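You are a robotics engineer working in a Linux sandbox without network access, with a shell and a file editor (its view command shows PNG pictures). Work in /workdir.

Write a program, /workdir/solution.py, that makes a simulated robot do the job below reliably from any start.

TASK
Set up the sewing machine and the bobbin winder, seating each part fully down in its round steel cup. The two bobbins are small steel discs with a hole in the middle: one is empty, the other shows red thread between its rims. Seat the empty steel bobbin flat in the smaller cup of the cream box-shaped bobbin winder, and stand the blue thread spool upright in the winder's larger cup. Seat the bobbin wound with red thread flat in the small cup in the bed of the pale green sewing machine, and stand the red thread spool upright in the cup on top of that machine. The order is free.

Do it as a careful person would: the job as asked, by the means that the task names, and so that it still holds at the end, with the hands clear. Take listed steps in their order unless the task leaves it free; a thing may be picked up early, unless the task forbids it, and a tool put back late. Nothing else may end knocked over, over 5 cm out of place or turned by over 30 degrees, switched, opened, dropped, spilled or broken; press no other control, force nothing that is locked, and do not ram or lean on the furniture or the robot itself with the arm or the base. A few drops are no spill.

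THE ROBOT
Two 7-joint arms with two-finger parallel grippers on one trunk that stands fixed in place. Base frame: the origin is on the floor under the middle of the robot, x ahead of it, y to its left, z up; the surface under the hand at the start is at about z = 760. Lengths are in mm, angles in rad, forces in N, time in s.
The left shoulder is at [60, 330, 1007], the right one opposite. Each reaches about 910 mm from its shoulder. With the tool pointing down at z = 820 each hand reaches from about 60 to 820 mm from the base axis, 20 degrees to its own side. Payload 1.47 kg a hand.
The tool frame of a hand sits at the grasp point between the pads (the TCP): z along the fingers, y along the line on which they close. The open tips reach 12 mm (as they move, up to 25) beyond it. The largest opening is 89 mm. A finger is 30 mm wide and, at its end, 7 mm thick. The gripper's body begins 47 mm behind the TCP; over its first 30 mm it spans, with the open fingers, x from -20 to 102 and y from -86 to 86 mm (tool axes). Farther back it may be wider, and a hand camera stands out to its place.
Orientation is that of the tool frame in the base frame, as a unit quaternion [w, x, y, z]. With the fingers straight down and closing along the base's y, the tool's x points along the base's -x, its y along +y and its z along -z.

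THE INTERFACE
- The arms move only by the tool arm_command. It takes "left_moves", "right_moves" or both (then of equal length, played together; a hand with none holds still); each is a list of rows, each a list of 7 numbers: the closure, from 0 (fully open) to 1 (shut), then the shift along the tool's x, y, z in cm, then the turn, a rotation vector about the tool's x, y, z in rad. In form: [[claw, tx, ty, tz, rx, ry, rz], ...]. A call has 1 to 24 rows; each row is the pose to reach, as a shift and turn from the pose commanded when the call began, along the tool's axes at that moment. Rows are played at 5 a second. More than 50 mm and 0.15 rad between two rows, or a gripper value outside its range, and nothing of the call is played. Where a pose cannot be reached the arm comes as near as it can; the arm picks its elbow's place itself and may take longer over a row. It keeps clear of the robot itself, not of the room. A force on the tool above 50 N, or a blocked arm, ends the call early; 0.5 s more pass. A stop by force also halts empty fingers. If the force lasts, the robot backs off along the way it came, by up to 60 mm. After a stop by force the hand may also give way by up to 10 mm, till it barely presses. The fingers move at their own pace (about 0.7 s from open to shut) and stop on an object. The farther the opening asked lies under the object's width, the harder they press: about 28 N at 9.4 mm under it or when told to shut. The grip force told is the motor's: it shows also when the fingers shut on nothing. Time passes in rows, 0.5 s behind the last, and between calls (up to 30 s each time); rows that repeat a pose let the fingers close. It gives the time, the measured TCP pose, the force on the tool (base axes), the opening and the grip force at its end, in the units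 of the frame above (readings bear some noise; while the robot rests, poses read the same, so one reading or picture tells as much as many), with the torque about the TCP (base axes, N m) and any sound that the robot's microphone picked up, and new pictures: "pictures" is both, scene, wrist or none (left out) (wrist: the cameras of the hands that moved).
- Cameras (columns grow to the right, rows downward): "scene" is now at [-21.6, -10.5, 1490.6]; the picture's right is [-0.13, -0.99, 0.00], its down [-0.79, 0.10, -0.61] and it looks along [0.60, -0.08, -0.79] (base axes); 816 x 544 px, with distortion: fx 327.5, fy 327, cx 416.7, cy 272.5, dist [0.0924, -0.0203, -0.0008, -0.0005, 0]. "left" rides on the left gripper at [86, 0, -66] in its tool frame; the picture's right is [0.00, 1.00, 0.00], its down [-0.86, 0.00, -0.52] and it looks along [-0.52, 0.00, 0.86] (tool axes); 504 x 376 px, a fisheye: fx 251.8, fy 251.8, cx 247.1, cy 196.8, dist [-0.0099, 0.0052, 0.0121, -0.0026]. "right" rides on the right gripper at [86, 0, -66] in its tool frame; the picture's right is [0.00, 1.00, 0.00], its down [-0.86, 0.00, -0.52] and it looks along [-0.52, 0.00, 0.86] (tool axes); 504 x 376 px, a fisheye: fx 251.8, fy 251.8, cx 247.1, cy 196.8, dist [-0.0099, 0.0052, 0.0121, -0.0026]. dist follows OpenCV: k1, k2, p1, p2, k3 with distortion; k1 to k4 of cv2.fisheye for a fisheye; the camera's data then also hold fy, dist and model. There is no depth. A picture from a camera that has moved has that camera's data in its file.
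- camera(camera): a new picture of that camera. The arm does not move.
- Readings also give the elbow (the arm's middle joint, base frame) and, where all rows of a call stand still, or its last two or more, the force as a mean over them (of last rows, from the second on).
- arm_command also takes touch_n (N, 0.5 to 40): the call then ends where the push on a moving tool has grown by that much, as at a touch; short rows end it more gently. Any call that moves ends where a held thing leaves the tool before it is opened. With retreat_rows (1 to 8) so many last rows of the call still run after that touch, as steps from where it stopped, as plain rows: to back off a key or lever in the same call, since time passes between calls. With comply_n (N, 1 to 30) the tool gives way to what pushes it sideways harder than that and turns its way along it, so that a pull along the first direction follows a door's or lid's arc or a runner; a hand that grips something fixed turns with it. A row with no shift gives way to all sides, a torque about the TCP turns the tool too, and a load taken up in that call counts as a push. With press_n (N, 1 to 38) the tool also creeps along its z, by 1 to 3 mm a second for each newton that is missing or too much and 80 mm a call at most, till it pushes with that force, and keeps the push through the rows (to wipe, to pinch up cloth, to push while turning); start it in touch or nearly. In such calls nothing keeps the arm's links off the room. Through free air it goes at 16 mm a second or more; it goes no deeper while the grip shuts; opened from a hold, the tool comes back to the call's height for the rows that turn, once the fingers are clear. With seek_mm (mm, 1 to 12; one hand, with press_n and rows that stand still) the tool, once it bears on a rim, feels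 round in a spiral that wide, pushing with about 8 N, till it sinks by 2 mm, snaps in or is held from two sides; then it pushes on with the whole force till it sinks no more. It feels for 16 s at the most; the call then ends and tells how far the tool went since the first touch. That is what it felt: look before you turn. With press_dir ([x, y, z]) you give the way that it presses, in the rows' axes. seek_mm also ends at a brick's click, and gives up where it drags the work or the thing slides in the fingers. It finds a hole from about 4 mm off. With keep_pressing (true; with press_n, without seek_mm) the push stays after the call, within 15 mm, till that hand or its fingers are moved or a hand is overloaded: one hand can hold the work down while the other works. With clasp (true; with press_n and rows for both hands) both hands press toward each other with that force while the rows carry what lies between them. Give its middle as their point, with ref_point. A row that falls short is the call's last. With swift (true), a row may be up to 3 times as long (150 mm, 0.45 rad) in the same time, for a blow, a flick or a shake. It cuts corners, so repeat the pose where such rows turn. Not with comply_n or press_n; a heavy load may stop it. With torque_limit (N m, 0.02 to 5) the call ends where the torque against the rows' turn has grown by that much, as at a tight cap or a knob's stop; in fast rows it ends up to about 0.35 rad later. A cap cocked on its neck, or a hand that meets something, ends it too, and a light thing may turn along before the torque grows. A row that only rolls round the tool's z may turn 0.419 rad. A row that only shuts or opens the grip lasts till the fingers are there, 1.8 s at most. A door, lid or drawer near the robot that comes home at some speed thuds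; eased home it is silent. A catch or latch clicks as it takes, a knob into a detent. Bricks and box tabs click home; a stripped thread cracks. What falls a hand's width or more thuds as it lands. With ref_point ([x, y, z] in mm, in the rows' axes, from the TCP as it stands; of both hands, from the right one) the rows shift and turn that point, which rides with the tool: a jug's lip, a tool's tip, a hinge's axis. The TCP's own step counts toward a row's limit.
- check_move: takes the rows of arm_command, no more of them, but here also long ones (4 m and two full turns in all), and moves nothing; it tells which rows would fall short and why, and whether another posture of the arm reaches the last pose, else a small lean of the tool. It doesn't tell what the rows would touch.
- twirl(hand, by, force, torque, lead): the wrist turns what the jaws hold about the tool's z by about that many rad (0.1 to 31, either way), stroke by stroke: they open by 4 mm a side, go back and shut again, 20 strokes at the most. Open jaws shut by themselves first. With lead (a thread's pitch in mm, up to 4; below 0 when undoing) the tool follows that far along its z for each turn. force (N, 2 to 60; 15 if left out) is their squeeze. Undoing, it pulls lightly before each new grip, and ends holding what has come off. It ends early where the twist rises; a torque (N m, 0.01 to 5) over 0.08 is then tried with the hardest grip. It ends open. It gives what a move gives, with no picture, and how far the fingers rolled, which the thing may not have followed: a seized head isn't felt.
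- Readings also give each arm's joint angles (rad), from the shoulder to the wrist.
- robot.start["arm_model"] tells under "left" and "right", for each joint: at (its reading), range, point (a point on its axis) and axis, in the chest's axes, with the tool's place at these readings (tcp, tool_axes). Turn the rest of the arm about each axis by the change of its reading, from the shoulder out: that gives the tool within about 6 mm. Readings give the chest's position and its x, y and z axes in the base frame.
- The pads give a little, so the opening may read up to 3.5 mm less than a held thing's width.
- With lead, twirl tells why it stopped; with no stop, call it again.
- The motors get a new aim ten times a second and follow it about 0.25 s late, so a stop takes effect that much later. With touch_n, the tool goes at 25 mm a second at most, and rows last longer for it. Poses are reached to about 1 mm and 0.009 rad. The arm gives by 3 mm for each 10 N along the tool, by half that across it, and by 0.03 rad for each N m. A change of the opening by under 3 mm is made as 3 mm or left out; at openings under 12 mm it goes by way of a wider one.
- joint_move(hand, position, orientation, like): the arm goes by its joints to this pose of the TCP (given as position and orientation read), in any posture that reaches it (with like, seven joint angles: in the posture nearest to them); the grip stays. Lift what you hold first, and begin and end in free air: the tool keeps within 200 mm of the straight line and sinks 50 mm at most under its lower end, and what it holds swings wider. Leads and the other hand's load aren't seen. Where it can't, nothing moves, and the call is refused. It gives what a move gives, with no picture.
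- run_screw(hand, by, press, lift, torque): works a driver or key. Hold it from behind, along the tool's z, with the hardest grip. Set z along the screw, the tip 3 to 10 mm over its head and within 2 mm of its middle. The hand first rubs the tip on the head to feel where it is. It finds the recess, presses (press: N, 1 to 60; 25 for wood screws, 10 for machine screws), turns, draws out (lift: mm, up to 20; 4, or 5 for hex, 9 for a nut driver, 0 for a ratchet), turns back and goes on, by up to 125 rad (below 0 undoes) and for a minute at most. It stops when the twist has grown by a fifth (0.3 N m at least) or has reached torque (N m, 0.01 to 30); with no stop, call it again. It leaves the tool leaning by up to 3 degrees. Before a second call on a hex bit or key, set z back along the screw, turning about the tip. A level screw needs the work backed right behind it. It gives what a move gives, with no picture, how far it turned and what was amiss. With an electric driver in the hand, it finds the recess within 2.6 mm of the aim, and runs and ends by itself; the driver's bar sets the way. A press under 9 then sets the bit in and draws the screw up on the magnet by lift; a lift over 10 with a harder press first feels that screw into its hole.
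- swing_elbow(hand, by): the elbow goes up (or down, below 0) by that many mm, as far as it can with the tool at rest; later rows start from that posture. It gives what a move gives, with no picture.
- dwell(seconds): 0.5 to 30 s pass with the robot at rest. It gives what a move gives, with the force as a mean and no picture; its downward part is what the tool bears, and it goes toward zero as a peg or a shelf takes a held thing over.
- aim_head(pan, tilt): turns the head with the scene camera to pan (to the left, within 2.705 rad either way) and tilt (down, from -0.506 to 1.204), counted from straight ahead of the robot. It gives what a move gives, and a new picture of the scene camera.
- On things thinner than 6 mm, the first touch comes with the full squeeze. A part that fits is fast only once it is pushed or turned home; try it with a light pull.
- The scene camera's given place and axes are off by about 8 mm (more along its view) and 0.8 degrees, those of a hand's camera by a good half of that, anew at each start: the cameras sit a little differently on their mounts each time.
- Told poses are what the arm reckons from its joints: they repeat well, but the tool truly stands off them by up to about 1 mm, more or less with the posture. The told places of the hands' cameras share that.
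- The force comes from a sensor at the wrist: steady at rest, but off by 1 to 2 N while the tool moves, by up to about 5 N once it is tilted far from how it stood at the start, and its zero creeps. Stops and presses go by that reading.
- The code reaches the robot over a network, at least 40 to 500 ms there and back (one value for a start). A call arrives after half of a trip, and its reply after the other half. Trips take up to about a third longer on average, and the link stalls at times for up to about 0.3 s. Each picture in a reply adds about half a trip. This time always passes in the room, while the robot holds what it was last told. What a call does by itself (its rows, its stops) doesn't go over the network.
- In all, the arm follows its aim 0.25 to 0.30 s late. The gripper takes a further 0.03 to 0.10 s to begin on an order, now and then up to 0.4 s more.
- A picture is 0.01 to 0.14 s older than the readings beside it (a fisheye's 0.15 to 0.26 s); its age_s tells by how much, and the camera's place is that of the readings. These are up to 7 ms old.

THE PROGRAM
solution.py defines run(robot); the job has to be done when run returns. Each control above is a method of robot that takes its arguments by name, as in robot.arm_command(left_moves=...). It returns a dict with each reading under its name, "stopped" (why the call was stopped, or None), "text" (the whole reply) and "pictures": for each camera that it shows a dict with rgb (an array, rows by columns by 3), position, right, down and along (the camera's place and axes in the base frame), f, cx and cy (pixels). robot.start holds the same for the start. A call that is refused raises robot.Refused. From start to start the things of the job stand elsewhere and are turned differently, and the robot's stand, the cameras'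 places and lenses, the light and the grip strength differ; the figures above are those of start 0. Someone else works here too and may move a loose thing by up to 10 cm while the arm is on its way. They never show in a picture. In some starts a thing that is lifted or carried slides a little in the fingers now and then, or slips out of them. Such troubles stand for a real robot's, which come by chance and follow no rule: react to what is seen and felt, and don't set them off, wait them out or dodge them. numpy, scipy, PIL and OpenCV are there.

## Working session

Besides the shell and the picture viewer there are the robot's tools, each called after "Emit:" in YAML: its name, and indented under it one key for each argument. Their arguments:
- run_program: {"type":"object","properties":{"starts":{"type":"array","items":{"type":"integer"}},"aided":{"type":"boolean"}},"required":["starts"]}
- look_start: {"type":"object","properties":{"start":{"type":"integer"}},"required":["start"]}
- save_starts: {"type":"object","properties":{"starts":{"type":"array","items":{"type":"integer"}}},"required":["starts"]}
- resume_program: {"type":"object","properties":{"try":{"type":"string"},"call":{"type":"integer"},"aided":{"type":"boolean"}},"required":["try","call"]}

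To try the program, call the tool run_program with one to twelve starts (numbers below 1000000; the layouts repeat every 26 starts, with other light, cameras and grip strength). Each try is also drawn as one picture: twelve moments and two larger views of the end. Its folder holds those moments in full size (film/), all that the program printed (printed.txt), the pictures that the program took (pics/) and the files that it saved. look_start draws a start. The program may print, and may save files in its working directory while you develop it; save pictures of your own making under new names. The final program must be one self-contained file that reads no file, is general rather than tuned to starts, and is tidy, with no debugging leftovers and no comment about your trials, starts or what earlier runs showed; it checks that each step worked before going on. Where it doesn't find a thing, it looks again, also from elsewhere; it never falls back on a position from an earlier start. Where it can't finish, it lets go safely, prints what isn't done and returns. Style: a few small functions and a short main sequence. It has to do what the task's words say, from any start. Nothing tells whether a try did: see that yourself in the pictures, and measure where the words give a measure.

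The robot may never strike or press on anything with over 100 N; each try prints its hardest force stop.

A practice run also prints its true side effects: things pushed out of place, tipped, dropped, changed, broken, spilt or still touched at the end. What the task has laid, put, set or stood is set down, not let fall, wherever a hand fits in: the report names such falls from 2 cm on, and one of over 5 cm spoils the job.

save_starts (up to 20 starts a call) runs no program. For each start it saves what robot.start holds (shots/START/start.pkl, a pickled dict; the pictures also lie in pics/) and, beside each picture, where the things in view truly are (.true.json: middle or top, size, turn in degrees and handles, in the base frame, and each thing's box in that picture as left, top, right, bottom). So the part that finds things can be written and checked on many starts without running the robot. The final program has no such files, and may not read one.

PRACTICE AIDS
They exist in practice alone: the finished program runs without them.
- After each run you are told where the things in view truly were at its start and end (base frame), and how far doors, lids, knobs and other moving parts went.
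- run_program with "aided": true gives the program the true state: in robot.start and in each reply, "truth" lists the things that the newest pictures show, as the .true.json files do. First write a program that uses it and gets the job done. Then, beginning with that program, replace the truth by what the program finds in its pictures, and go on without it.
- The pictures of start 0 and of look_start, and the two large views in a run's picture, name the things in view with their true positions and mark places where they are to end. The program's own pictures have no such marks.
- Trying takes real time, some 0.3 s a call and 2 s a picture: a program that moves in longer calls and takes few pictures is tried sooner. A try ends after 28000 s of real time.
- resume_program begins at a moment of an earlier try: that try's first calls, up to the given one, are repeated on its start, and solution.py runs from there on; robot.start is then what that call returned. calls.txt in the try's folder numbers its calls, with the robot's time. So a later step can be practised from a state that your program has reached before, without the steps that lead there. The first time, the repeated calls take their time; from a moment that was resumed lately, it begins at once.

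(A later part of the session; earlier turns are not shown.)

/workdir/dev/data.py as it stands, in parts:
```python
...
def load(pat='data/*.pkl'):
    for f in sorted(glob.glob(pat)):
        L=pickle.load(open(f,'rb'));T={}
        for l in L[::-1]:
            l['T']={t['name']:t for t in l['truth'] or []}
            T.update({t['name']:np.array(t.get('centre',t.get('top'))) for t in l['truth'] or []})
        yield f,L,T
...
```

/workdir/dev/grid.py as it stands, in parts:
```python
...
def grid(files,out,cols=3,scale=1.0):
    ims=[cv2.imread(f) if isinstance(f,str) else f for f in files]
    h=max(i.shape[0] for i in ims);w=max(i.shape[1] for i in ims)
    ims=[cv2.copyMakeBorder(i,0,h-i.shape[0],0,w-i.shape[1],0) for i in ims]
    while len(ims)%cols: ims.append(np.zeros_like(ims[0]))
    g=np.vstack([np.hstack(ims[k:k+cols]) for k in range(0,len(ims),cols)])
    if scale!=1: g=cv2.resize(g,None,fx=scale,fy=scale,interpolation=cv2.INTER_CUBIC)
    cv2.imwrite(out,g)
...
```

```bash
cd /workdir; ls; ls dev data runs 2>/dev/null; cat dev/vis.py; cat dev/cam.py
```

```text
data
dev
pics
runs
shots
solution.py
start0
data:
006_start0.pkl
008_start1.pkl
008_start14.pkl
008_start19.pkl
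008_start2.pkl
008_start3.pkl
008_start4.pkl
008_start5.pkl
008_start6.pkl
008_start7.pkl
008_start8.pkl

dev:
a.png
aided1.py
aided2.py
b.png
cam.py
data.py
grid.py
lib0.py
m0.png
m12.png
m16.png
m20.png
m24.png
m4.png
m8.png
mont.py
prep.py
t1.py
t2.py
t3.py
t4.py
t5.py
t6.py
t7.py
t8.py
tab.py
vis.py

runs:
003_start0
004_start0
005_start0
006_start0
006_start1
007_start0
008_start1
008_start14
008_start19
008_start2
008_start3
008_start4
008_start5
008_start6
008_start7
008_start8
import numpy as np, cv2, itertools
from collections import namedtuple
from scipy.spatial.transform import Rotation
TABLE=760.
EPS=[0.1];SIG=[0.8];OFF=[20]
def unit(v): return v/(np.linalg.norm(v,axis=-1,keepdims=True)+1e-9)
def blur(im,s): return cv2.GaussianBlur(im,(0,0),s)
def features(picture):
    log=np.log(blur(picture['rgb'].astype(np.float32),SIG[0])+OFF[0])
    gy,gx=np.gradient(log,axis=(0,1))
    g=gx+1j*gy
    size=np.sqrt((abs(g)**2).mean(2))+1e-6
    edge=(g*g).mean(2)/size/(size+EPS[0])
    v,u=np.indices(size.shape);u=u-picture['cx'];v=v-picture['cy']
    free=(np.hypot(u,v)<260)&((v<28)|((abs(u)<62)&(v<120)))
    r,g,b=np.log(blur(picture['rgb'].astype(np.float32),0.8)+8).transpose(2,0,1)
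    return np.dstack([edge.real,edge.imag,(r+g+b)/3,r-g,b-g,free]).astype(np.float32)
class View:
    def __init__(s,pic):
        s.pic=pic;s.position=np.array(pic['position']);s.axes=np.array([pic['right'],pic['down'],pic['along']]);s.image=features(pic)
    def project(s,P):
        c=(P-s.position)@s.axes.T;p=s.pic;k=p['dist']
        r=np.hypot(c[...,0],c[...,1])+1e-9;t=np.arctan2(r,c[...,2]);t2=t*t
        m=t*(1+t2*(k[0]+t2*(k[1]+t2*(k[2]+t2*k[3]))))/r
        return (p['cx']+p['f']*m*c[...,0])+1j*(p['cy']+p['fy']*m*c[...,1])
    def at(s,uv):
        return np.moveaxis(cv2.remap(s.image,uv.real.astype(np.float32),uv.imag.astype(np.float32),cv2.INTER_LINEAR),-1,0)
def frame(view,poses):
    c=poses[:,None,:3];yaw,tilt=poses[:,3:4],poses[:,4:5]
    axis=np.stack([np.sin(tilt)*np.cos(yaw),np.sin(tilt)*np.sin(yaw),np.cos(tilt)],-1)
    sight=unit(view.position-c);facing=(axis*sight).sum(-1,keepdims=True)
    axis=axis*np.where(facing<0,-1,1);side=unit(np.cross(axis,sight))
    return c,axis,np.cross(side,axis),side,abs(facing[:,0,0])
def arc(fr,r,h,a0=-180,a1=180,n=24):
    c,axis,near,side,_=fr
    a=np.radians(np.linspace(a0,a1,2*n+1))[:,None]
    return c+h*axis+r*(np.cos(a)*near+np.sin(a)*side)
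def edge(view,points):
    uv=view.project(points);t=uv[:,2::2]-uv[:,:-2:2];f=view.at(uv[:,1::2])
    return -((f[0]-1j*f[1])*(t/abs(t))**2).real.mean(1)
def climb(score,pose,spans,levels=4,n=7):
    grid=np.array(list(itertools.product(*[np.linspace(-s,s,n) if s else [0] for s in spans])))
    for k in range(levels):
        poses=pose+grid*0.4**k;v=score(poses);pose=poses[v.argmax()]
    return v.max(),pose

from scipy import ndimage
def ramp(x,lo,hi): return np.clip((x-lo)/(hi-lo),0,1)
def colour(view,points): return view.at(view.project(points))[2:5]
TINT={'red':lambda a,b:ramp(a,.4,.75),'blue':lambda a,b:ramp(b,.05,.3),'steel':lambda a,b:ramp(np.maximum(a,b+.2),.45,.25),
 'green':lambda a,b:ramp(-a-b,.1,.2)*ramp(a,.15,.05),'cream':lambda a,b:ramp(-a-b,.24,.14)*ramp(a-b,.6,.4)*ramp(b,.2,.05)}
def tint(view,points,name): return TINT[name](*colour(view,points)[1:]).mean(1)
Part=namedtuple('Part','name radius height core tint')
Cup=namedtuple('Cup','name mouth floor depth z tint')
def part_score(part,view,poses):
    fr=frame(view,poses);r,h=part.radius,part.height/2
    rims=edge(view,arc(fr,r,h,n=16))+.5*edge(view,arc(fr,r,-h,-70,70,6))
    face=colour(view,arc(fr,.55*r,h,n=4));hole=colour(view,arc(fr,0,h,n=1))[0].mean(1)
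    dark=ramp(face[0].min(1)-hole,0,.3)*ramp(fr[4],.1,.3)
    thread=tint(view,np.hstack([arc(fr,part.core,k*h,-45,45,2) for k in (-.6,-.2,.2)]),part.tint)
    plain=TINT['steel'](*face[1:]).mean(1) if r<12 else 1
    return np.stack([rims,edge(view,arc(fr,.215*r,h,n=8)),dark,thread,plain+0*dark])
def cup_score(cup,view,poses):
    fr=frame(view,poses)
    rims=edge(view,arc(fr,cup.mouth,cup.depth,60,300,16))+.5*edge(view,arc(fr,cup.floor,0,120,240,8))
    return np.stack([rims,tint(view,arc(fr,cup.mouth+9,0,-110,110,4),cup.tint),1-tint(view,arc(fr,cup.floor/2,cup.depth/2,n=2),'red')])
def overall(f,views,poses):
    w=np.array([v.at(v.project(poses[:,None,:3]))[5][:,0] for v in views])
    return (np.array([f(v,poses) for v in views])*w[:,None]).sum(0)/(w.sum(0)+.3)
def blobs(views,z,radius,count=30,step=3.):
    X,Y=np.meshgrid(np.arange(200,800,step),np.arange(-700,700,step),indexing='ij');P=np.stack([X,Y,0*X+z],-1)
    total=0;seen=.5
    for v in views:
        f=v.at(v.project(P));free=ndimage.minimum_filter(f[5],9)
        im=blur(np.dstack([.5*f[2],f[3],f[4]]),.6*radius/step)
        (xx,xy),(_,yy)=[np.gradient(g,axis=(0,1)) for g in np.gradient(im,axis=(0,1))]
        total=total+free*np.maximum(xx*yy-xy*xy,0).sum(2)**.25;seen=seen+free
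    m=blur(total/seen,1);peaks=np.nonzero(m==ndimage.maximum_filter(m,5))
    return P[peaks][np.argsort(-m[peaks])[:count]]
THINGS={'bare steel bobbin':Part('b',10.4,12,4,'steel'),'red bobbin':Part('r',10.4,12,8.5,'red'),'blue thread spool':Part('bs',16,42,13,'blue'),'red thread spool':Part('rs',16,42,13,'red'),
"bobbin winder's chuck":Cup('c',13.25,11.75,6,804,'cream'),"bobbin winder's spool cup":Cup('c',18.75,16.7,11,803,'cream'),"sewing machine's bobbin cup":Cup('c',13,11.6,5.5,813,'green'),"sewing machine's spool cup":Cup('c',18.6,16.6,11,1028,'green')}
import numpy as np, cv2
def axes(pic): return np.array([pic['right'],pic['down'],pic['along']],float)
def project(pic,P):
    c=(np.asarray(P,float)-pic['position'])@axes(pic).T
    k=pic['dist']
    if pic['model']=='fisheye':
        r=np.hypot(c[...,0],c[...,1])+1e-9;t=np.arctan2(r,c[...,2]);t2=t*t
        s=t*(1+t2*(k[0]+t2*(k[1]+t2*(k[2]+t2*k[3]))))/r
        x,y=c[...,0]*s,c[...,1]*s
    else:
        a,b=c[...,0]/c[...,2],c[...,1]/c[...,2];r2=a*a+b*b;s=1+r2*(k[0]+r2*(k[1]+r2*k[4]))
        x=a*s+2*k[2]*a*b+k[3]*(r2+2*a*a);y=b*s+k[2]*(r2+2*b*b)+2*k[3]*a*b
    return np.stack([pic['cx']+pic['f']*x,pic['cy']+pic['fy']*y],-1)
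def circle(c,r,n=60):
    a=np.linspace(0,2*np.pi,n);return np.asarray(c)+r*np.stack([np.cos(a),np.sin(a),0*a],-1)
def crop(pic,c,rings=(),half=40,z=6):
    u=project(pic,c);x0,y0=int(u[0])-half,int(u[1])-half
    im=cv2.copyMakeBorder(pic['rgb'][...,::-1],200,200,200,200,0)[y0+200:y0+200+2*half,x0+200:x0+200+2*half]
    im=cv2.resize(im,None,fx=z,fy=z,interpolation=cv2.INTER_CUBIC)
    for cc,r,col in rings:
        q=(project(pic,circle(cc,r))-[x0,y0]+.5)*z-.5
        for a in q: cv2.circle(im,tuple(int(round(v)) for v in a),1,col,-1)
    return im

from scipy.spatial.transform import Rotation as Rot
from scipy.optimize import least_squares
TABLE=760.
def corrected(pic,e):
    A=axes(pic);B=Rot.from_rotvec(e[3:6]/100).as_matrix()@A
    q=dict(pic,position=pic['position']+e[:3]@A,right=B[0],down=B[1],along=B[2])
    if len(e)>6: q['f']=pic['f']*(1+e[6]/100);q['fy']=pic['fy']*(1+e[6]/100)
    if len(e)>7: q['cx']=pic['cx']+e[7];q['cy']=pic['cy']+e[8]
    return q
def rays(pic,uv):
    uv=np.asarray(uv,float);x=(uv[...,0]-pic['cx'])/pic['f'];y=(uv[...,1]-pic['cy'])/pic['fy']
    d=np.hypot(x,y)+1e-9;t=d.copy();k=pic['dist']
    for _ in range(6):
        t2=t*t;t=d/(1+t2*(k[0]+t2*(k[1]+t2*(k[2]+t2*k[3]))))
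    return np.stack([x/d*np.sin(t),y/d*np.sin(t),np.cos(t)],-1)@axes(pic)
def onplane(pic,uv,z):
    d=rays(pic,uv);return pic['position']+d*((z-pic['position'][2])/d[...,2])[...,None]
def plane(c,half,step,z):
    a=np.arange(-half,half+step/2,step);X,Y=np.meshgrid(c[0]+a,c[1]+a,indexing='ij');return np.stack([X,Y,0*X+z],-1)
def sample(pic,P,img=None):
    uv=project(pic,P).astype(np.float32)
    return cv2.remap(pic['rgb'].astype(np.float32) if img is None else img,uv[...,0],uv[...,1],cv2.INTER_LINEAR)
def grain(pic,P):
    im=sample(pic,P);r,g,b=cv2.GaussianBlur(im,(0,0),2).transpose(2,0,1)
    wood=(r>1.08*g)&(g>1.1*b)&(r<1.9*g)&(r>45)&(g<250)
    l=np.log(im.sum(2)+10)
    return cv2.GaussianBlur(l,(0,0),1)-cv2.GaussianBlur(l,(0,0),5),wood
def matches(pics,c,e,S=12,H=16,step=1.):
    P=plane(c,220,step,TABLE);cp=[corrected(p,e) for p in pics];G=[grain(p,P) for p in cp]
    ok=[cv2.erode((w&(np.linalg.norm(P-p['position'],axis=-1)<1.7*(p['position'][2]-TABLE))).astype(np.uint8),np.ones((2*H+9,2*H+9))) for p,(g,w) in zip(cp,G)]
    out=[]
    for i in range(len(pics)):
        for j in range(i):
            A=[];B=[]
            for u in range(H+S,len(P)-H-S,H):
                for v in range(H+S,len(P)-H-S,H):
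                    if not(ok[i][u,v] and ok[j][u,v]): continue
                    m=cv2.matchTemplate(G[j][0][u-H-S:u+H+S+1,v-H-S:v+H+S+1],G[i][0][u-H:u+H+1,v-H:v+H+1],cv2.TM_CCOEFF_NORMED)
                    a,b=np.unravel_index(m.argmax(),m.shape)
                    if m[a,b]<0.6 or min(a,b)==0 or max(a,b)==2*S: continue
                    da=(m[a-1,b]-m[a+1,b])/2/(m[a-1,b]+m[a+1,b]-2*m[a,b]);db=(m[a,b-1]-m[a,b+1])/2/(m[a,b-1]+m[a,b+1]-2*m[a,b])
                    A.append(P[u,v]);B.append(P[u,v]+step*np.array([a+da-S,b+db-S,0]))
            if A: out.append((i,j,project(cp[i],A),project(cp[j],B)))
    return out
def calibrate(pics,c,n=6,verbose=False):
    e=np.zeros(n)
    for S in (14,4):
        M=matches(pics,c,e,S)
        def res(e):
            cp=[corrected(p,e) for p in pics]
            return np.concatenate([(project(cp[j],onplane(cp[i],a,TABLE))-b).ravel() for i,j,a,b in M]+[e*np.array([.2,.2,.2,1,1,1,1,1,1][:n])])
        s=least_squares(res,e,loss='cauchy',f_scale=1. if S>5 else .4);e=s.x
        if verbose:
            r=res(e)[:-n].reshape(-1,2);print(S,len(r),e.round(2),np.median(abs(r),0).round(2))
    if verbose>1:
        cp=[corrected(p,e) for p in pics]
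        for i,j,a,b in M: print(i,j,len(a),np.median((onplane(cp[i],a,TABLE)-onplane(cp[j],b,TABLE))[:,:2],0).round(2))
    return e

MOUNT=np.array([[0,1,0],[-.8568,0,-.5157],[-.5157,0,.8568]])
def variant(l,pos,rot):
    p=dict(l['pic']);R=l['R'] if rot=='tool' else axes(p).T@MOUNT
    A=MOUNT@R.T;p.update(right=A[0],down=A[1],along=A[2])
    if pos=='tool': p['position']=l['p']+R@[86,0,-66]
    return p
```

```bash
cd /workdir; cat solution.py; cat dev/data.py; cat dev/prep.py; cat dev/t8.py; cat dev/grid.py
```

```text
import numpy as np, pickle, cv2
from scipy.spatial.transform import Rotation as Rot
DOWN=np.array([[-1.,0,0],[0,1,0],[0,0,-1]])
def ori(yaw=0,lean=0):
    # lean>0: fingers point forward (away from the robot)
    return Rot.from_euler('z',yaw,degrees=True).as_matrix()@Rot.from_euler('y',-lean,degrees=True).as_matrix()@DOWN
class Arm:
    def __init__(s,robot,side):
        s.robot=robot;s.side=side;s.claw=0.;s.take(robot.start);s.log=[]
    def take(s,r):
        s.r=r;s.p=np.array(r[s.side+'_position'],float);q=r[s.side+'_orientation']
        s.R=Rot.from_quat([q[1],q[2],q[3],q[0]]).as_matrix();s.gap=r[s.side+'_finger_gap'];s.f=np.array(r[s.side+'_ft_force'])
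    def rows(s,p,R,step=40,claw=None):
        d=s.R.T@(np.array(p,float)-s.p);w=Rot.from_matrix(s.R.T@R).as_rotvec()
        n=int(max(1,np.ceil(np.linalg.norm(d)/step),np.ceil(np.linalg.norm(w)/0.13)))
        return [[s.claw,*(d*k/n/10),*(w*k/n)] for k in range(1,n+1)]
    def cmd(s,rows,**kw):
        r=s.robot.arm_command(**{s.side+'_moves':[[float(x) for x in a] for a in rows]},**kw);s.take(r);return r
    def go(s,p,R=None,step=40,hold=2,**kw):
        R=s.R if R is None else R
        while True:
            rows=s.rows(p,R,step)
            r=s.cmd((rows+rows[-1:]*hold)[:24],**kw)
            if r['stopped'] and 'as was asked' not in r['stopped']: print('stopped',r['stopped'],s.p,s.f)
            if len(rows)+hold<=24 or r['stopped']: return r
    def grip(s,c):
        s.claw=c;return s.cmd([[c,0,0,0,0,0,0]])
    def look(s,tag=''):
        r=s.robot.camera(camera=s.side)
        pic=r['pictures'][s.side]
        LOG.append(dict(tag=tag,side=s.side,p=s.p,R=s.R,gap=s.gap,pic=pic,truth=r.get('truth')))
        return pic
LOG=[]
def dump(): pickle.dump(LOG,open('log.pkl','wb'))
def truth(r):
    return {t['name']:np.array(t.get('centre',t.get('top'))) for t in r['truth']}

def heading(s,p):
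    az=np.degrees(np.arctan2(p[1]-s*330,p[0]-60));return s*max(0,s*az+15)
def job(robot,A,s,T,name,cupname,d,h,over):
    for k in range(3):
        for l in LOG: T.update(truth(l))
        if job1(robot,A,s,T,name,cupname,d,h,over): return
def job1(robot,A,s,T,name,cupname,d,h,over):
    LEAN=15 if d>25 else 25; G=np.array([2 if d>25 else 7,0,25.3])
    def tcp(base,R,over):
        return np.array(base,float)+[0,0,over]-R@G
    def upd():
        for t in LOG[-1]['truth']:
            if t['name']==name: return t
    def rel():
        t=upd()
        return None if t is None else ((np.array(t['centre'])-(A.p+A.R@G+[0,0,h/2-over])).round(1).tolist(),t['tilt'],A.gap)
    b=T[name].copy();b[2]=760;c=T[cupname]
    R=ori(heading(s,b),LEAN);A.claw=0
    A.go([min(A.p[0],420),A.p[1],max(A.p[2],900)]);A.go([420,b[1],max(900,min(A.p[2],1000))],ori(heading(s,b),0))
    for k in range(3):
        R0=ori(heading(s,b),0)
        A.go(b+[0,0,h+75]+R0@[30,0,0],R0);A.look('top '+name)
        A.go(tcp(b,R,h+35),R);A.look('hover '+name);t=upd()
        if t is None: print('not in view');return
        nb=np.array(t['centre']);nb[2]=760
        if np.linalg.norm(nb-b)<2:break
        print('moved',name,b,nb);b=nb;R=ori(heading(s,b),LEAN)
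    if 20<t['tilt']<160: print('LYING',t);return True
    A.claw=1-(d+24)/88.8
    A.go(tcp(b,R,h+12),R);A.go(tcp(b,R,over),R,touch_n=6,step=5);A.look('pre '+name)
    if np.linalg.norm(np.array(upd()['centre'])[:2]-b[:2])>2: print('moved late',upd())
    A.grip(1);A.look('held '+name);print(name,rel(),end=' ')
    R2=ori(heading(s,c),LEAN);z=c[2]+30
    def lost(r):
        if r['stopped'] or A.gap<5:
            A.grip(0);robot.dwell(seconds=2);A.go([min(A.p[0],400),A.p[1],max(A.p[2],950)],ori(heading(s,b),0));A.look('lost');print('LOST',upd());return True
    if lost(A.go(tcp(b,R,over+30),R)): return
    if c[2]>900:
        if lost(A.go(tcp([c[0]-140,c[1],790],R2,over),R2)) or lost(A.go(tcp([c[0]-100,c[1],z],R2,over),R2)): return
    elif lost(A.go(tcp([c[0]-85,c[1],z],R2,over),R2)): return
    if lost(A.go(tcp(c,R2,over+28),R2)): return
    A.look('over '+name);print('over',rel(),end=' ')
    A.go(tcp(c,R2,over+14),R2)
    r=A.go(tcp(c,R2,over-4),R2,touch_n=4,step=2,hold=0);print('touch',(A.p-tcp(c,R2,over)).round(1),end=' ');A.look('seated '+name)
    A.grip(1-(d+20)/88.8);A.go(A.p+[0,0,h-over+8]);A.claw=0;A.go(A.p+[-15,0,20]);A.look('done '+name);t=upd();print('end',np.array(t['centre'])-c,t['tilt'])
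    A.go(A.p+[-150,0,20]);return True
def run(robot):
    T=truth(robot.start)
    L=Arm(robot,'left');R=Arm(robot,'right')
    for A,s in ((L,1),(R,-1)):
        A.go([330,s*330,1220],ori(s*15,0))
    for A,s in ((L,1),(R,-1)):
        for p,yaw,lean in [((380,220,1180),10,0),((390,300,1000),15,0),((390,230,900),60,0),((390,230,900),120,0),((390,230,880),15,15),((390,140,900),10,-15)]:
            A.go([p[0],s*p[1],p[2]],ori(s*yaw,lean));A.look('cal')
        for l in LOG: T.update(truth(l))
        if s==1:
            c=T["bobbin winder's chuck"];c2=T["bobbin winder's spool cup"];m=(c+c2)/2
            A.go(m+[-40,-50,80],ori(0,0));A.look('w')
            A.go(m+[-20,50,80],ori(0,0));A.look('w')
            A.go(m+[20,0,70],ori(0,0));A.look('w')
            job(robot,A,s,T,'blue thread spool',"bobbin winder's spool cup",32,42,20)
            for l in LOG: T.update(truth(l))
            job(robot,A,s,T,'bare steel bobbin',"bobbin winder's chuck",21,12,7)
        else:
            c=T["sewing machine's bobbin cup"];c2=T["sewing machine's spool cup"]
            A.go(c+[-60,40,80],ori(-10,5));A.look('mb')
            A.go(c+[-50,-40,80],ori(-10,5));A.look('mb')
            A.go(c+[-150,0,120],ori(-10,0))
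            A.go(c2+[-200,0,100],ori(-10,0))
            A.go(c2+[-20,40,80],ori(-10,0));A.look('ms')
            A.go(c2+[10,-30,80],ori(-10,0));A.look('ms')
            job(robot,A,s,T,'red thread spool',"sewing machine's spool cup",32,42,20)
            for l in LOG: T.update(truth(l))
            job(robot,A,s,T,'red bobbin',"sewing machine's bobbin cup",21,12,7)
        A.go([330,s*330,1150],ori(s*15,0))
    dump()
import pickle,glob,numpy as np
np.set_printoptions(suppress=True,linewidth=200,precision=2)
def load(pat='data/*.pkl'):
    for f in sorted(glob.glob(pat)):
        L=pickle.load(open(f,'rb'));T={}
        for l in L[::-1]:
            l['T']={t['name']:t for t in l['truth'] or []}
            T.update({t['name']:np.array(t.get('centre',t.get('top'))) for t in l['truth'] or []})
        yield f,L,T
CUPS={"bobbin winder's chuck":('w',12.5,6),"bobbin winder's spool cup":('w',18,11),"sewing machine's bobbin cup":('mb',12.5,6),"sewing machine's spool cup":('ms',18,11)}
PARTS={'bare steel bobbin':(10.5,12),'red bobbin':(10.5,12),'blue thread spool':(16,42),'red thread spool':(16,42)}
import pickle,sys,time,glob,os;sys.path.insert(0,'dev')
from cam import *
np.set_printoptions(suppress=True,linewidth=150)
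os.makedirs('data',exist_ok=True)
for d in sys.argv[1:]:
    L=pickle.load(open(d+'/log.pkl','rb'))
    for side,s in (('left',1),('right',-1)):
        ls=[l for l in L if l['side']==side]
        for l in ls: l['raw']=l['pic'];l['pic']=variant(l,'tool','tool')
        e=calibrate([l['pic'] for l in ls if l['tag']=='cal'][1:],[430,s*230])
        print(d,side,e.round(2))
        for l in ls: l['nom']=l['pic'];l['pic']=corrected(l['pic'],e)
    pickle.dump(L,open('data/'+os.path.basename(d)+'.pkl','wb'))
import sys,time;sys.path.insert(0,'dev')
from vis import *;from data import *
EPS[0]=.1
out={}
for f,L,T in load():
    for side in ('left','right'):
        cal=[l for l in L if l['tag']=='cal' and l['side']==side];views=[View(l['pic']) for l in cal]
        for name,t in THINGS.items():
            if (side=='right')!=('red' in name or 'machine' in name): continue
            tr=[np.array(l['T'][name].get('centre',l['T'][name].get('top'))) for l in cal if name in l['T']]
            c=tr[-1] if tr else T[name];t0=time.time()
            if isinstance(t,Cup):
                B=blobs(views,t.z+t.depth/2,t.mouth,60);z=t.z;F=lambda v,P:cup_score(t,v,P);comb=lambda s:s[0]*(.3+.7*s[1])*s[2]
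            else:
                z=TABLE+t.height/2;B=blobs(views,z,t.radius,60);F=lambda v,P:part_score(t,v,P);comb=lambda s:(s[0]+s[1]+s[2])*(.15+.85*s[3])*s[4]/2
            rank=np.nonzero(np.linalg.norm(B[:,:2]-c[:2],axis=1)<14)[0]
            R=[climb(lambda P:comb(overall(F,views,P)),np.r_[b[:2],z,0,0],[10,10,0,0,0],2,9) for b in B]
            good=[r for r in R if np.linalg.norm(r[1][:3]-c)<4];bad=max([r for r in R if np.linalg.norm(r[1][:3]-c)>=12],key=lambda r:r[0])
            g=max(good,key=lambda r:r[0]) if good else (0,np.r_[c,0,0])
            out.setdefault(name,[]).append(f"{f[9:-4]} {rank[:1]} {np.linalg.norm(B[rank[:1],:2]-c[:2]):.0f} {g[0]:.2f} {overall(F,views,g[1][None])[:,0]} | {bad[0]:.2f} {(bad[1][:2]-T['bobbin winder'+chr(39)+'s chuck'][:2]).round()}")
for n,o in out.items(): print(n,*o,sep='\n  ')
import sys,cv2,numpy as np
def grid(files,out,cols=3,scale=1.0):
    ims=[cv2.imread(f) if isinstance(f,str) else f for f in files]
    h=max(i.shape[0] for i in ims);w=max(i.shape[1] for i in ims)
    ims=[cv2.copyMakeBorder(i,0,h-i.shape[0],0,w-i.shape[1],0) for i in ims]
    while len(ims)%cols: ims.append(np.zeros_like(ims[0]))
    g=np.vstack([np.hstack(ims[k:k+cols]) for k in range(0,len(ims),cols)])
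    if scale!=1: g=cv2.resize(g,None,fx=scale,fy=scale,interpolation=cv2.INTER_CUBIC)
    cv2.imwrite(out,g)
if __name__=='__main__':
    grid(sys.argv[4:],sys.argv[1],int(sys.argv[2]),float(sys.argv[3]))
```

View /workdir/start0/pics/000_scene.png

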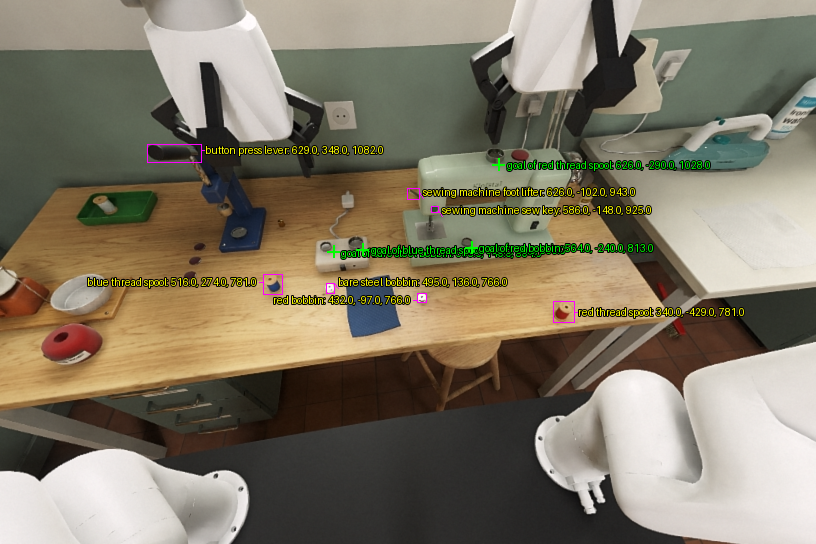

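```bash
cd /workdir; cat > dev/t9.py <<'E'
import sys;sys.path.insert(0,'dev')
from data import *;from grid import grid
for f,L,T in load('data/008_start2.pkl'):
    ims=[l['pic']['rgb'][...,::-1] for l in L if l['tag']=='cal']
    grid(ims,'dev/a.png',4,.9)
E
python dev/t9.py; ls shots; ls shots/0 shots/0/pics
```

```text
0
1
10
11
12
13
14
15
16
17
18
19
2
20
21
22
23
24
25
3
4
5
6
7
8
9
shots/0:
pics
start.pkl

shots/0/pics:
000_left.json
000_left.png
000_left.true.json
000_right.json
000_right.png
000_right.true.json
000_scene.json
000_scene.png
000_scene.true.json
```

View /workdir/dev/a.png

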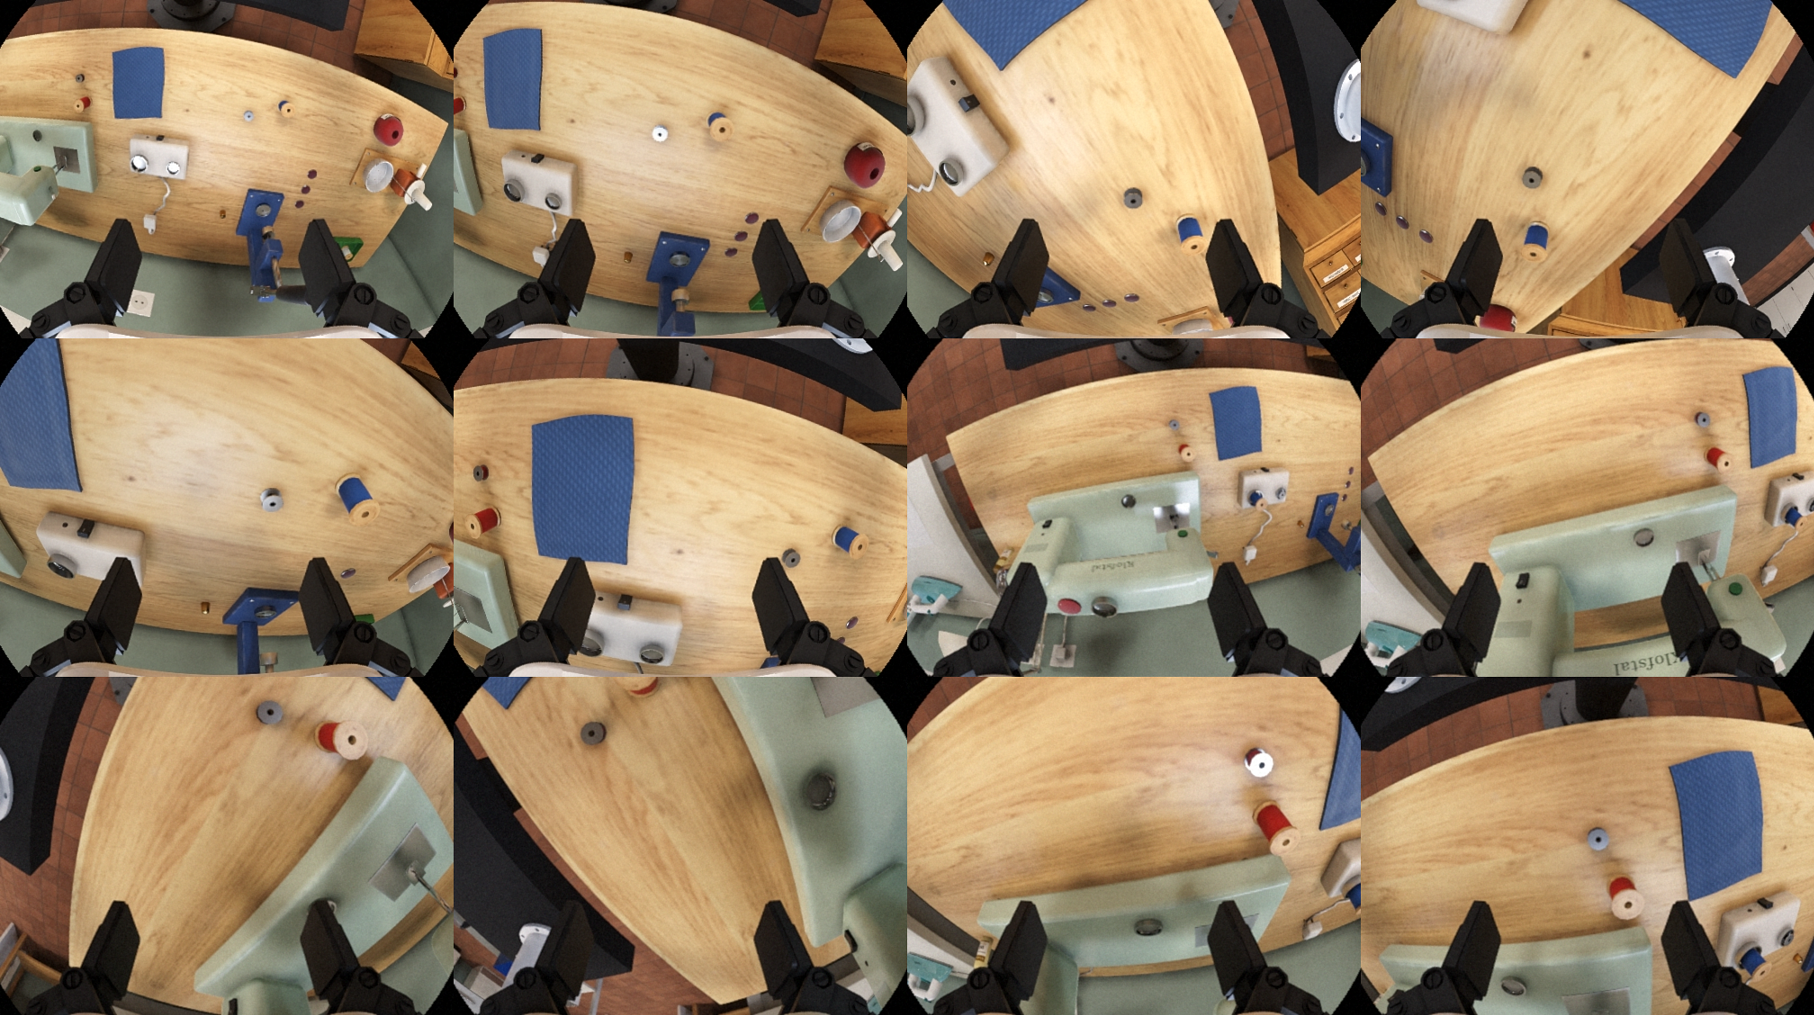

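```bash
cd /workdir; grep -h -i "stopped\|LOST\|moved\|LYING" runs/008*/printed.txt runs/006*/printed.txt | cut -c1-330; head -c 1500 runs/008_start1/calls.txt; ls runs/008_start1 runs/008_start1/pics | head -30; cat runs/008_start1/pics/003*.json
```

```text
blue thread spool ([-0.4, 0.0, 0.2], 0, 30.7) stopped stopped in row 7 (left hand): the held thing left the tool; the commanded pose is now the measured one [492.5 149.2 866.2] [-0.2 -0.1 -0.2]
LOST {'name': 'blue thread spool', 'centre': [465.0, 195.0, 775.0], 'size': [32.0, 32.0, 42.0], 'yaw': 170.0, 'tilt': 90, 'foot_top_z': [754.0, 796.0]}
LYING {'name': 'blue thread spool', 'centre': [465.0, 195.0, 775.0], 'size': [32.0, 32.0, 42.0], 'yaw': 170.0, 'tilt': 90, 'foot_top_z': [754.0, 796.0]}
moved bare steel bobbin [464. 194. 760.] [402. 160. 760.]
blue thread spool ([-0.1, 0.3, -0.3], 0, 31.6) stopped stopped in row 3 (left hand): the held thing left the tool; the commanded pose is now the measured one [536.9 311.4 834.6] [-0.1 -0.2  0. ]
LOST {'name': 'blue thread spool', 'centre': [569.0, 280.0, 775.0], 'size': [32.0, 32.0, 42.0], 'yaw': 66.0, 'tilt': 90, 'foot_top_z': [754.0, 796.0]}
LYING {'name': 'blue thread spool', 'centre': [569.0, 280.0, 775.0], 'size': [32.0, 32.0, 42.0], 'yaw': 66.0, 'tilt': 90, 'foot_top_z': [754.0, 796.0]}
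moved red bobbin [ 485. -125.  760.] [432. -92. 760.]
stopped stopped in row 4 (right hand): the force on the tool passed its limit at 50 N (the readings are from after the stop); the commanded pose is now the measured one [ 552.7 -238.8  874.5] [ 0.1 -0.5 -0.4]
red bobbin gap 20.8 20.8 rel [-1.3 -0.8 -0. ] 0 stopped stopped in row 3 (right hand): the force on the tool passed its limit at 50 N (the readings are from after the stop); the commanded pose is now the measured one [ 556.7 -240.2  861.6] [ 0.3 -0.1 -0.5]
moved red thread spool [ 416. -343.  760.] [ 480. -415.  760.]
stopped stopped in row 4 (right hand): the held thing left the tool; the commanded pose is now the measured one [ 465.4 -176.8  879.7] [-0.1 -0.3 -0.4]
stopped stopped in row 5 (right hand): the force on the tool passed its limit at 50 N (the readings are from after the stop); the commanded pose is now the measured one [ 552.7 -235.8  874.4] [ 0.3 -0.6 -0.2]
red bobbin gap 19.5 0.0 rel [-99.3 108.2 -81.9] 180 LOST {'name': 'red bobbin', 'centre': [458.0, -128.0, 766.0], 'size': [21.0, 21.0, 12.0], 'yaw': -95.0, 'tilt': 180, 'foot_top_z': [760.0, 772.0]}
1 2.2 s arm_command
2 4.3 s arm_command
3 6.1 s arm_command
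4 6.2 s camera
5 8.3 s arm_command
6 8.4 s camera
7 10.9 s arm_command
8 11.1 s camera
9 13.9 s arm_command
10 14.0 s camera
11 18.1 s arm_command
12 18.2 s camera
13 20.4 s arm_command
14 20.5 s camera
15 22.6 s arm_command
16 22.7 s camera
17 24.4 s arm_command
18 24.5 s camera
19 26.0 s arm_command
20 26.1 s camera
21 28.4 s arm_command
22 31.0 s arm_command
23 32.3 s arm_command
24 32.4 s camera
25 34.1 s arm_command
26 34.2 s camera
27 35.5 s arm_command
28 37.9 s arm_command
29 38.0 s camera
30 39.9 s arm_command
31 40.0 s camera
32 41.3 s arm_command
33 43.3 s arm_command
34 44.8 s arm_command
35 47.4 s dwell
36 49.2 s arm_command
37 49.3 s camera
38 50.7 s arm_command
39 52.5 s arm_command
40 54.0 s arm_command
41 54.1 s camera
42 55.6 s arm_command
43 55.7 s camera
44 57.2 s arm_command
45 58.7 s arm_command
46 60.1 s arm_command
47 60.2 s camera
48 62.1 s arm_command
49 62.2 s camera
50 63.5 s arm_command
51 65.4 s arm_command
52 65.5 s camera
53 66.8 s arm_command
54 67.0 s camera
55 68.3 s arm_command
56 69.8 s arm_command
57 71.4 s arm_command
58 71.5 s camera
59 72.8 s arm_command
60 75.2 s arm_command
61 75.3 s camera
62 76.4 s arm_command
63 77.6 s arm_command
64 78.9 s arm_command
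65 79.0 s camera
66 80.9 s arm_command
67 83.8 s arm_command
68 85.6 s arm_command
69 85.7 s camera
70 87.8 s arm_command
71 87.9 s camera
72 90.4 s arm_command
73 90.5 s camera
74 93.4 s arm_command
75 93.6 s camera
76 97.runs/008_start1:
calls.txt
film
film.png
log.pkl
pics
printed.txt
solution.py

runs/008_start1/pics:
000_left.json
000_left.png
000_right.json
000_right.png
000_scene.json
000_scene.png
005_left.json
005_left.png
007_left.json
007_left.png
009_left.json
009_left.png
012_left.json
012_left.png
014_left.json
014_left.png
017_left.json
017_left.png
019_left.json
019_left.pngcat: 'runs/008_start1/pics/003*.json': No such file or directory
```

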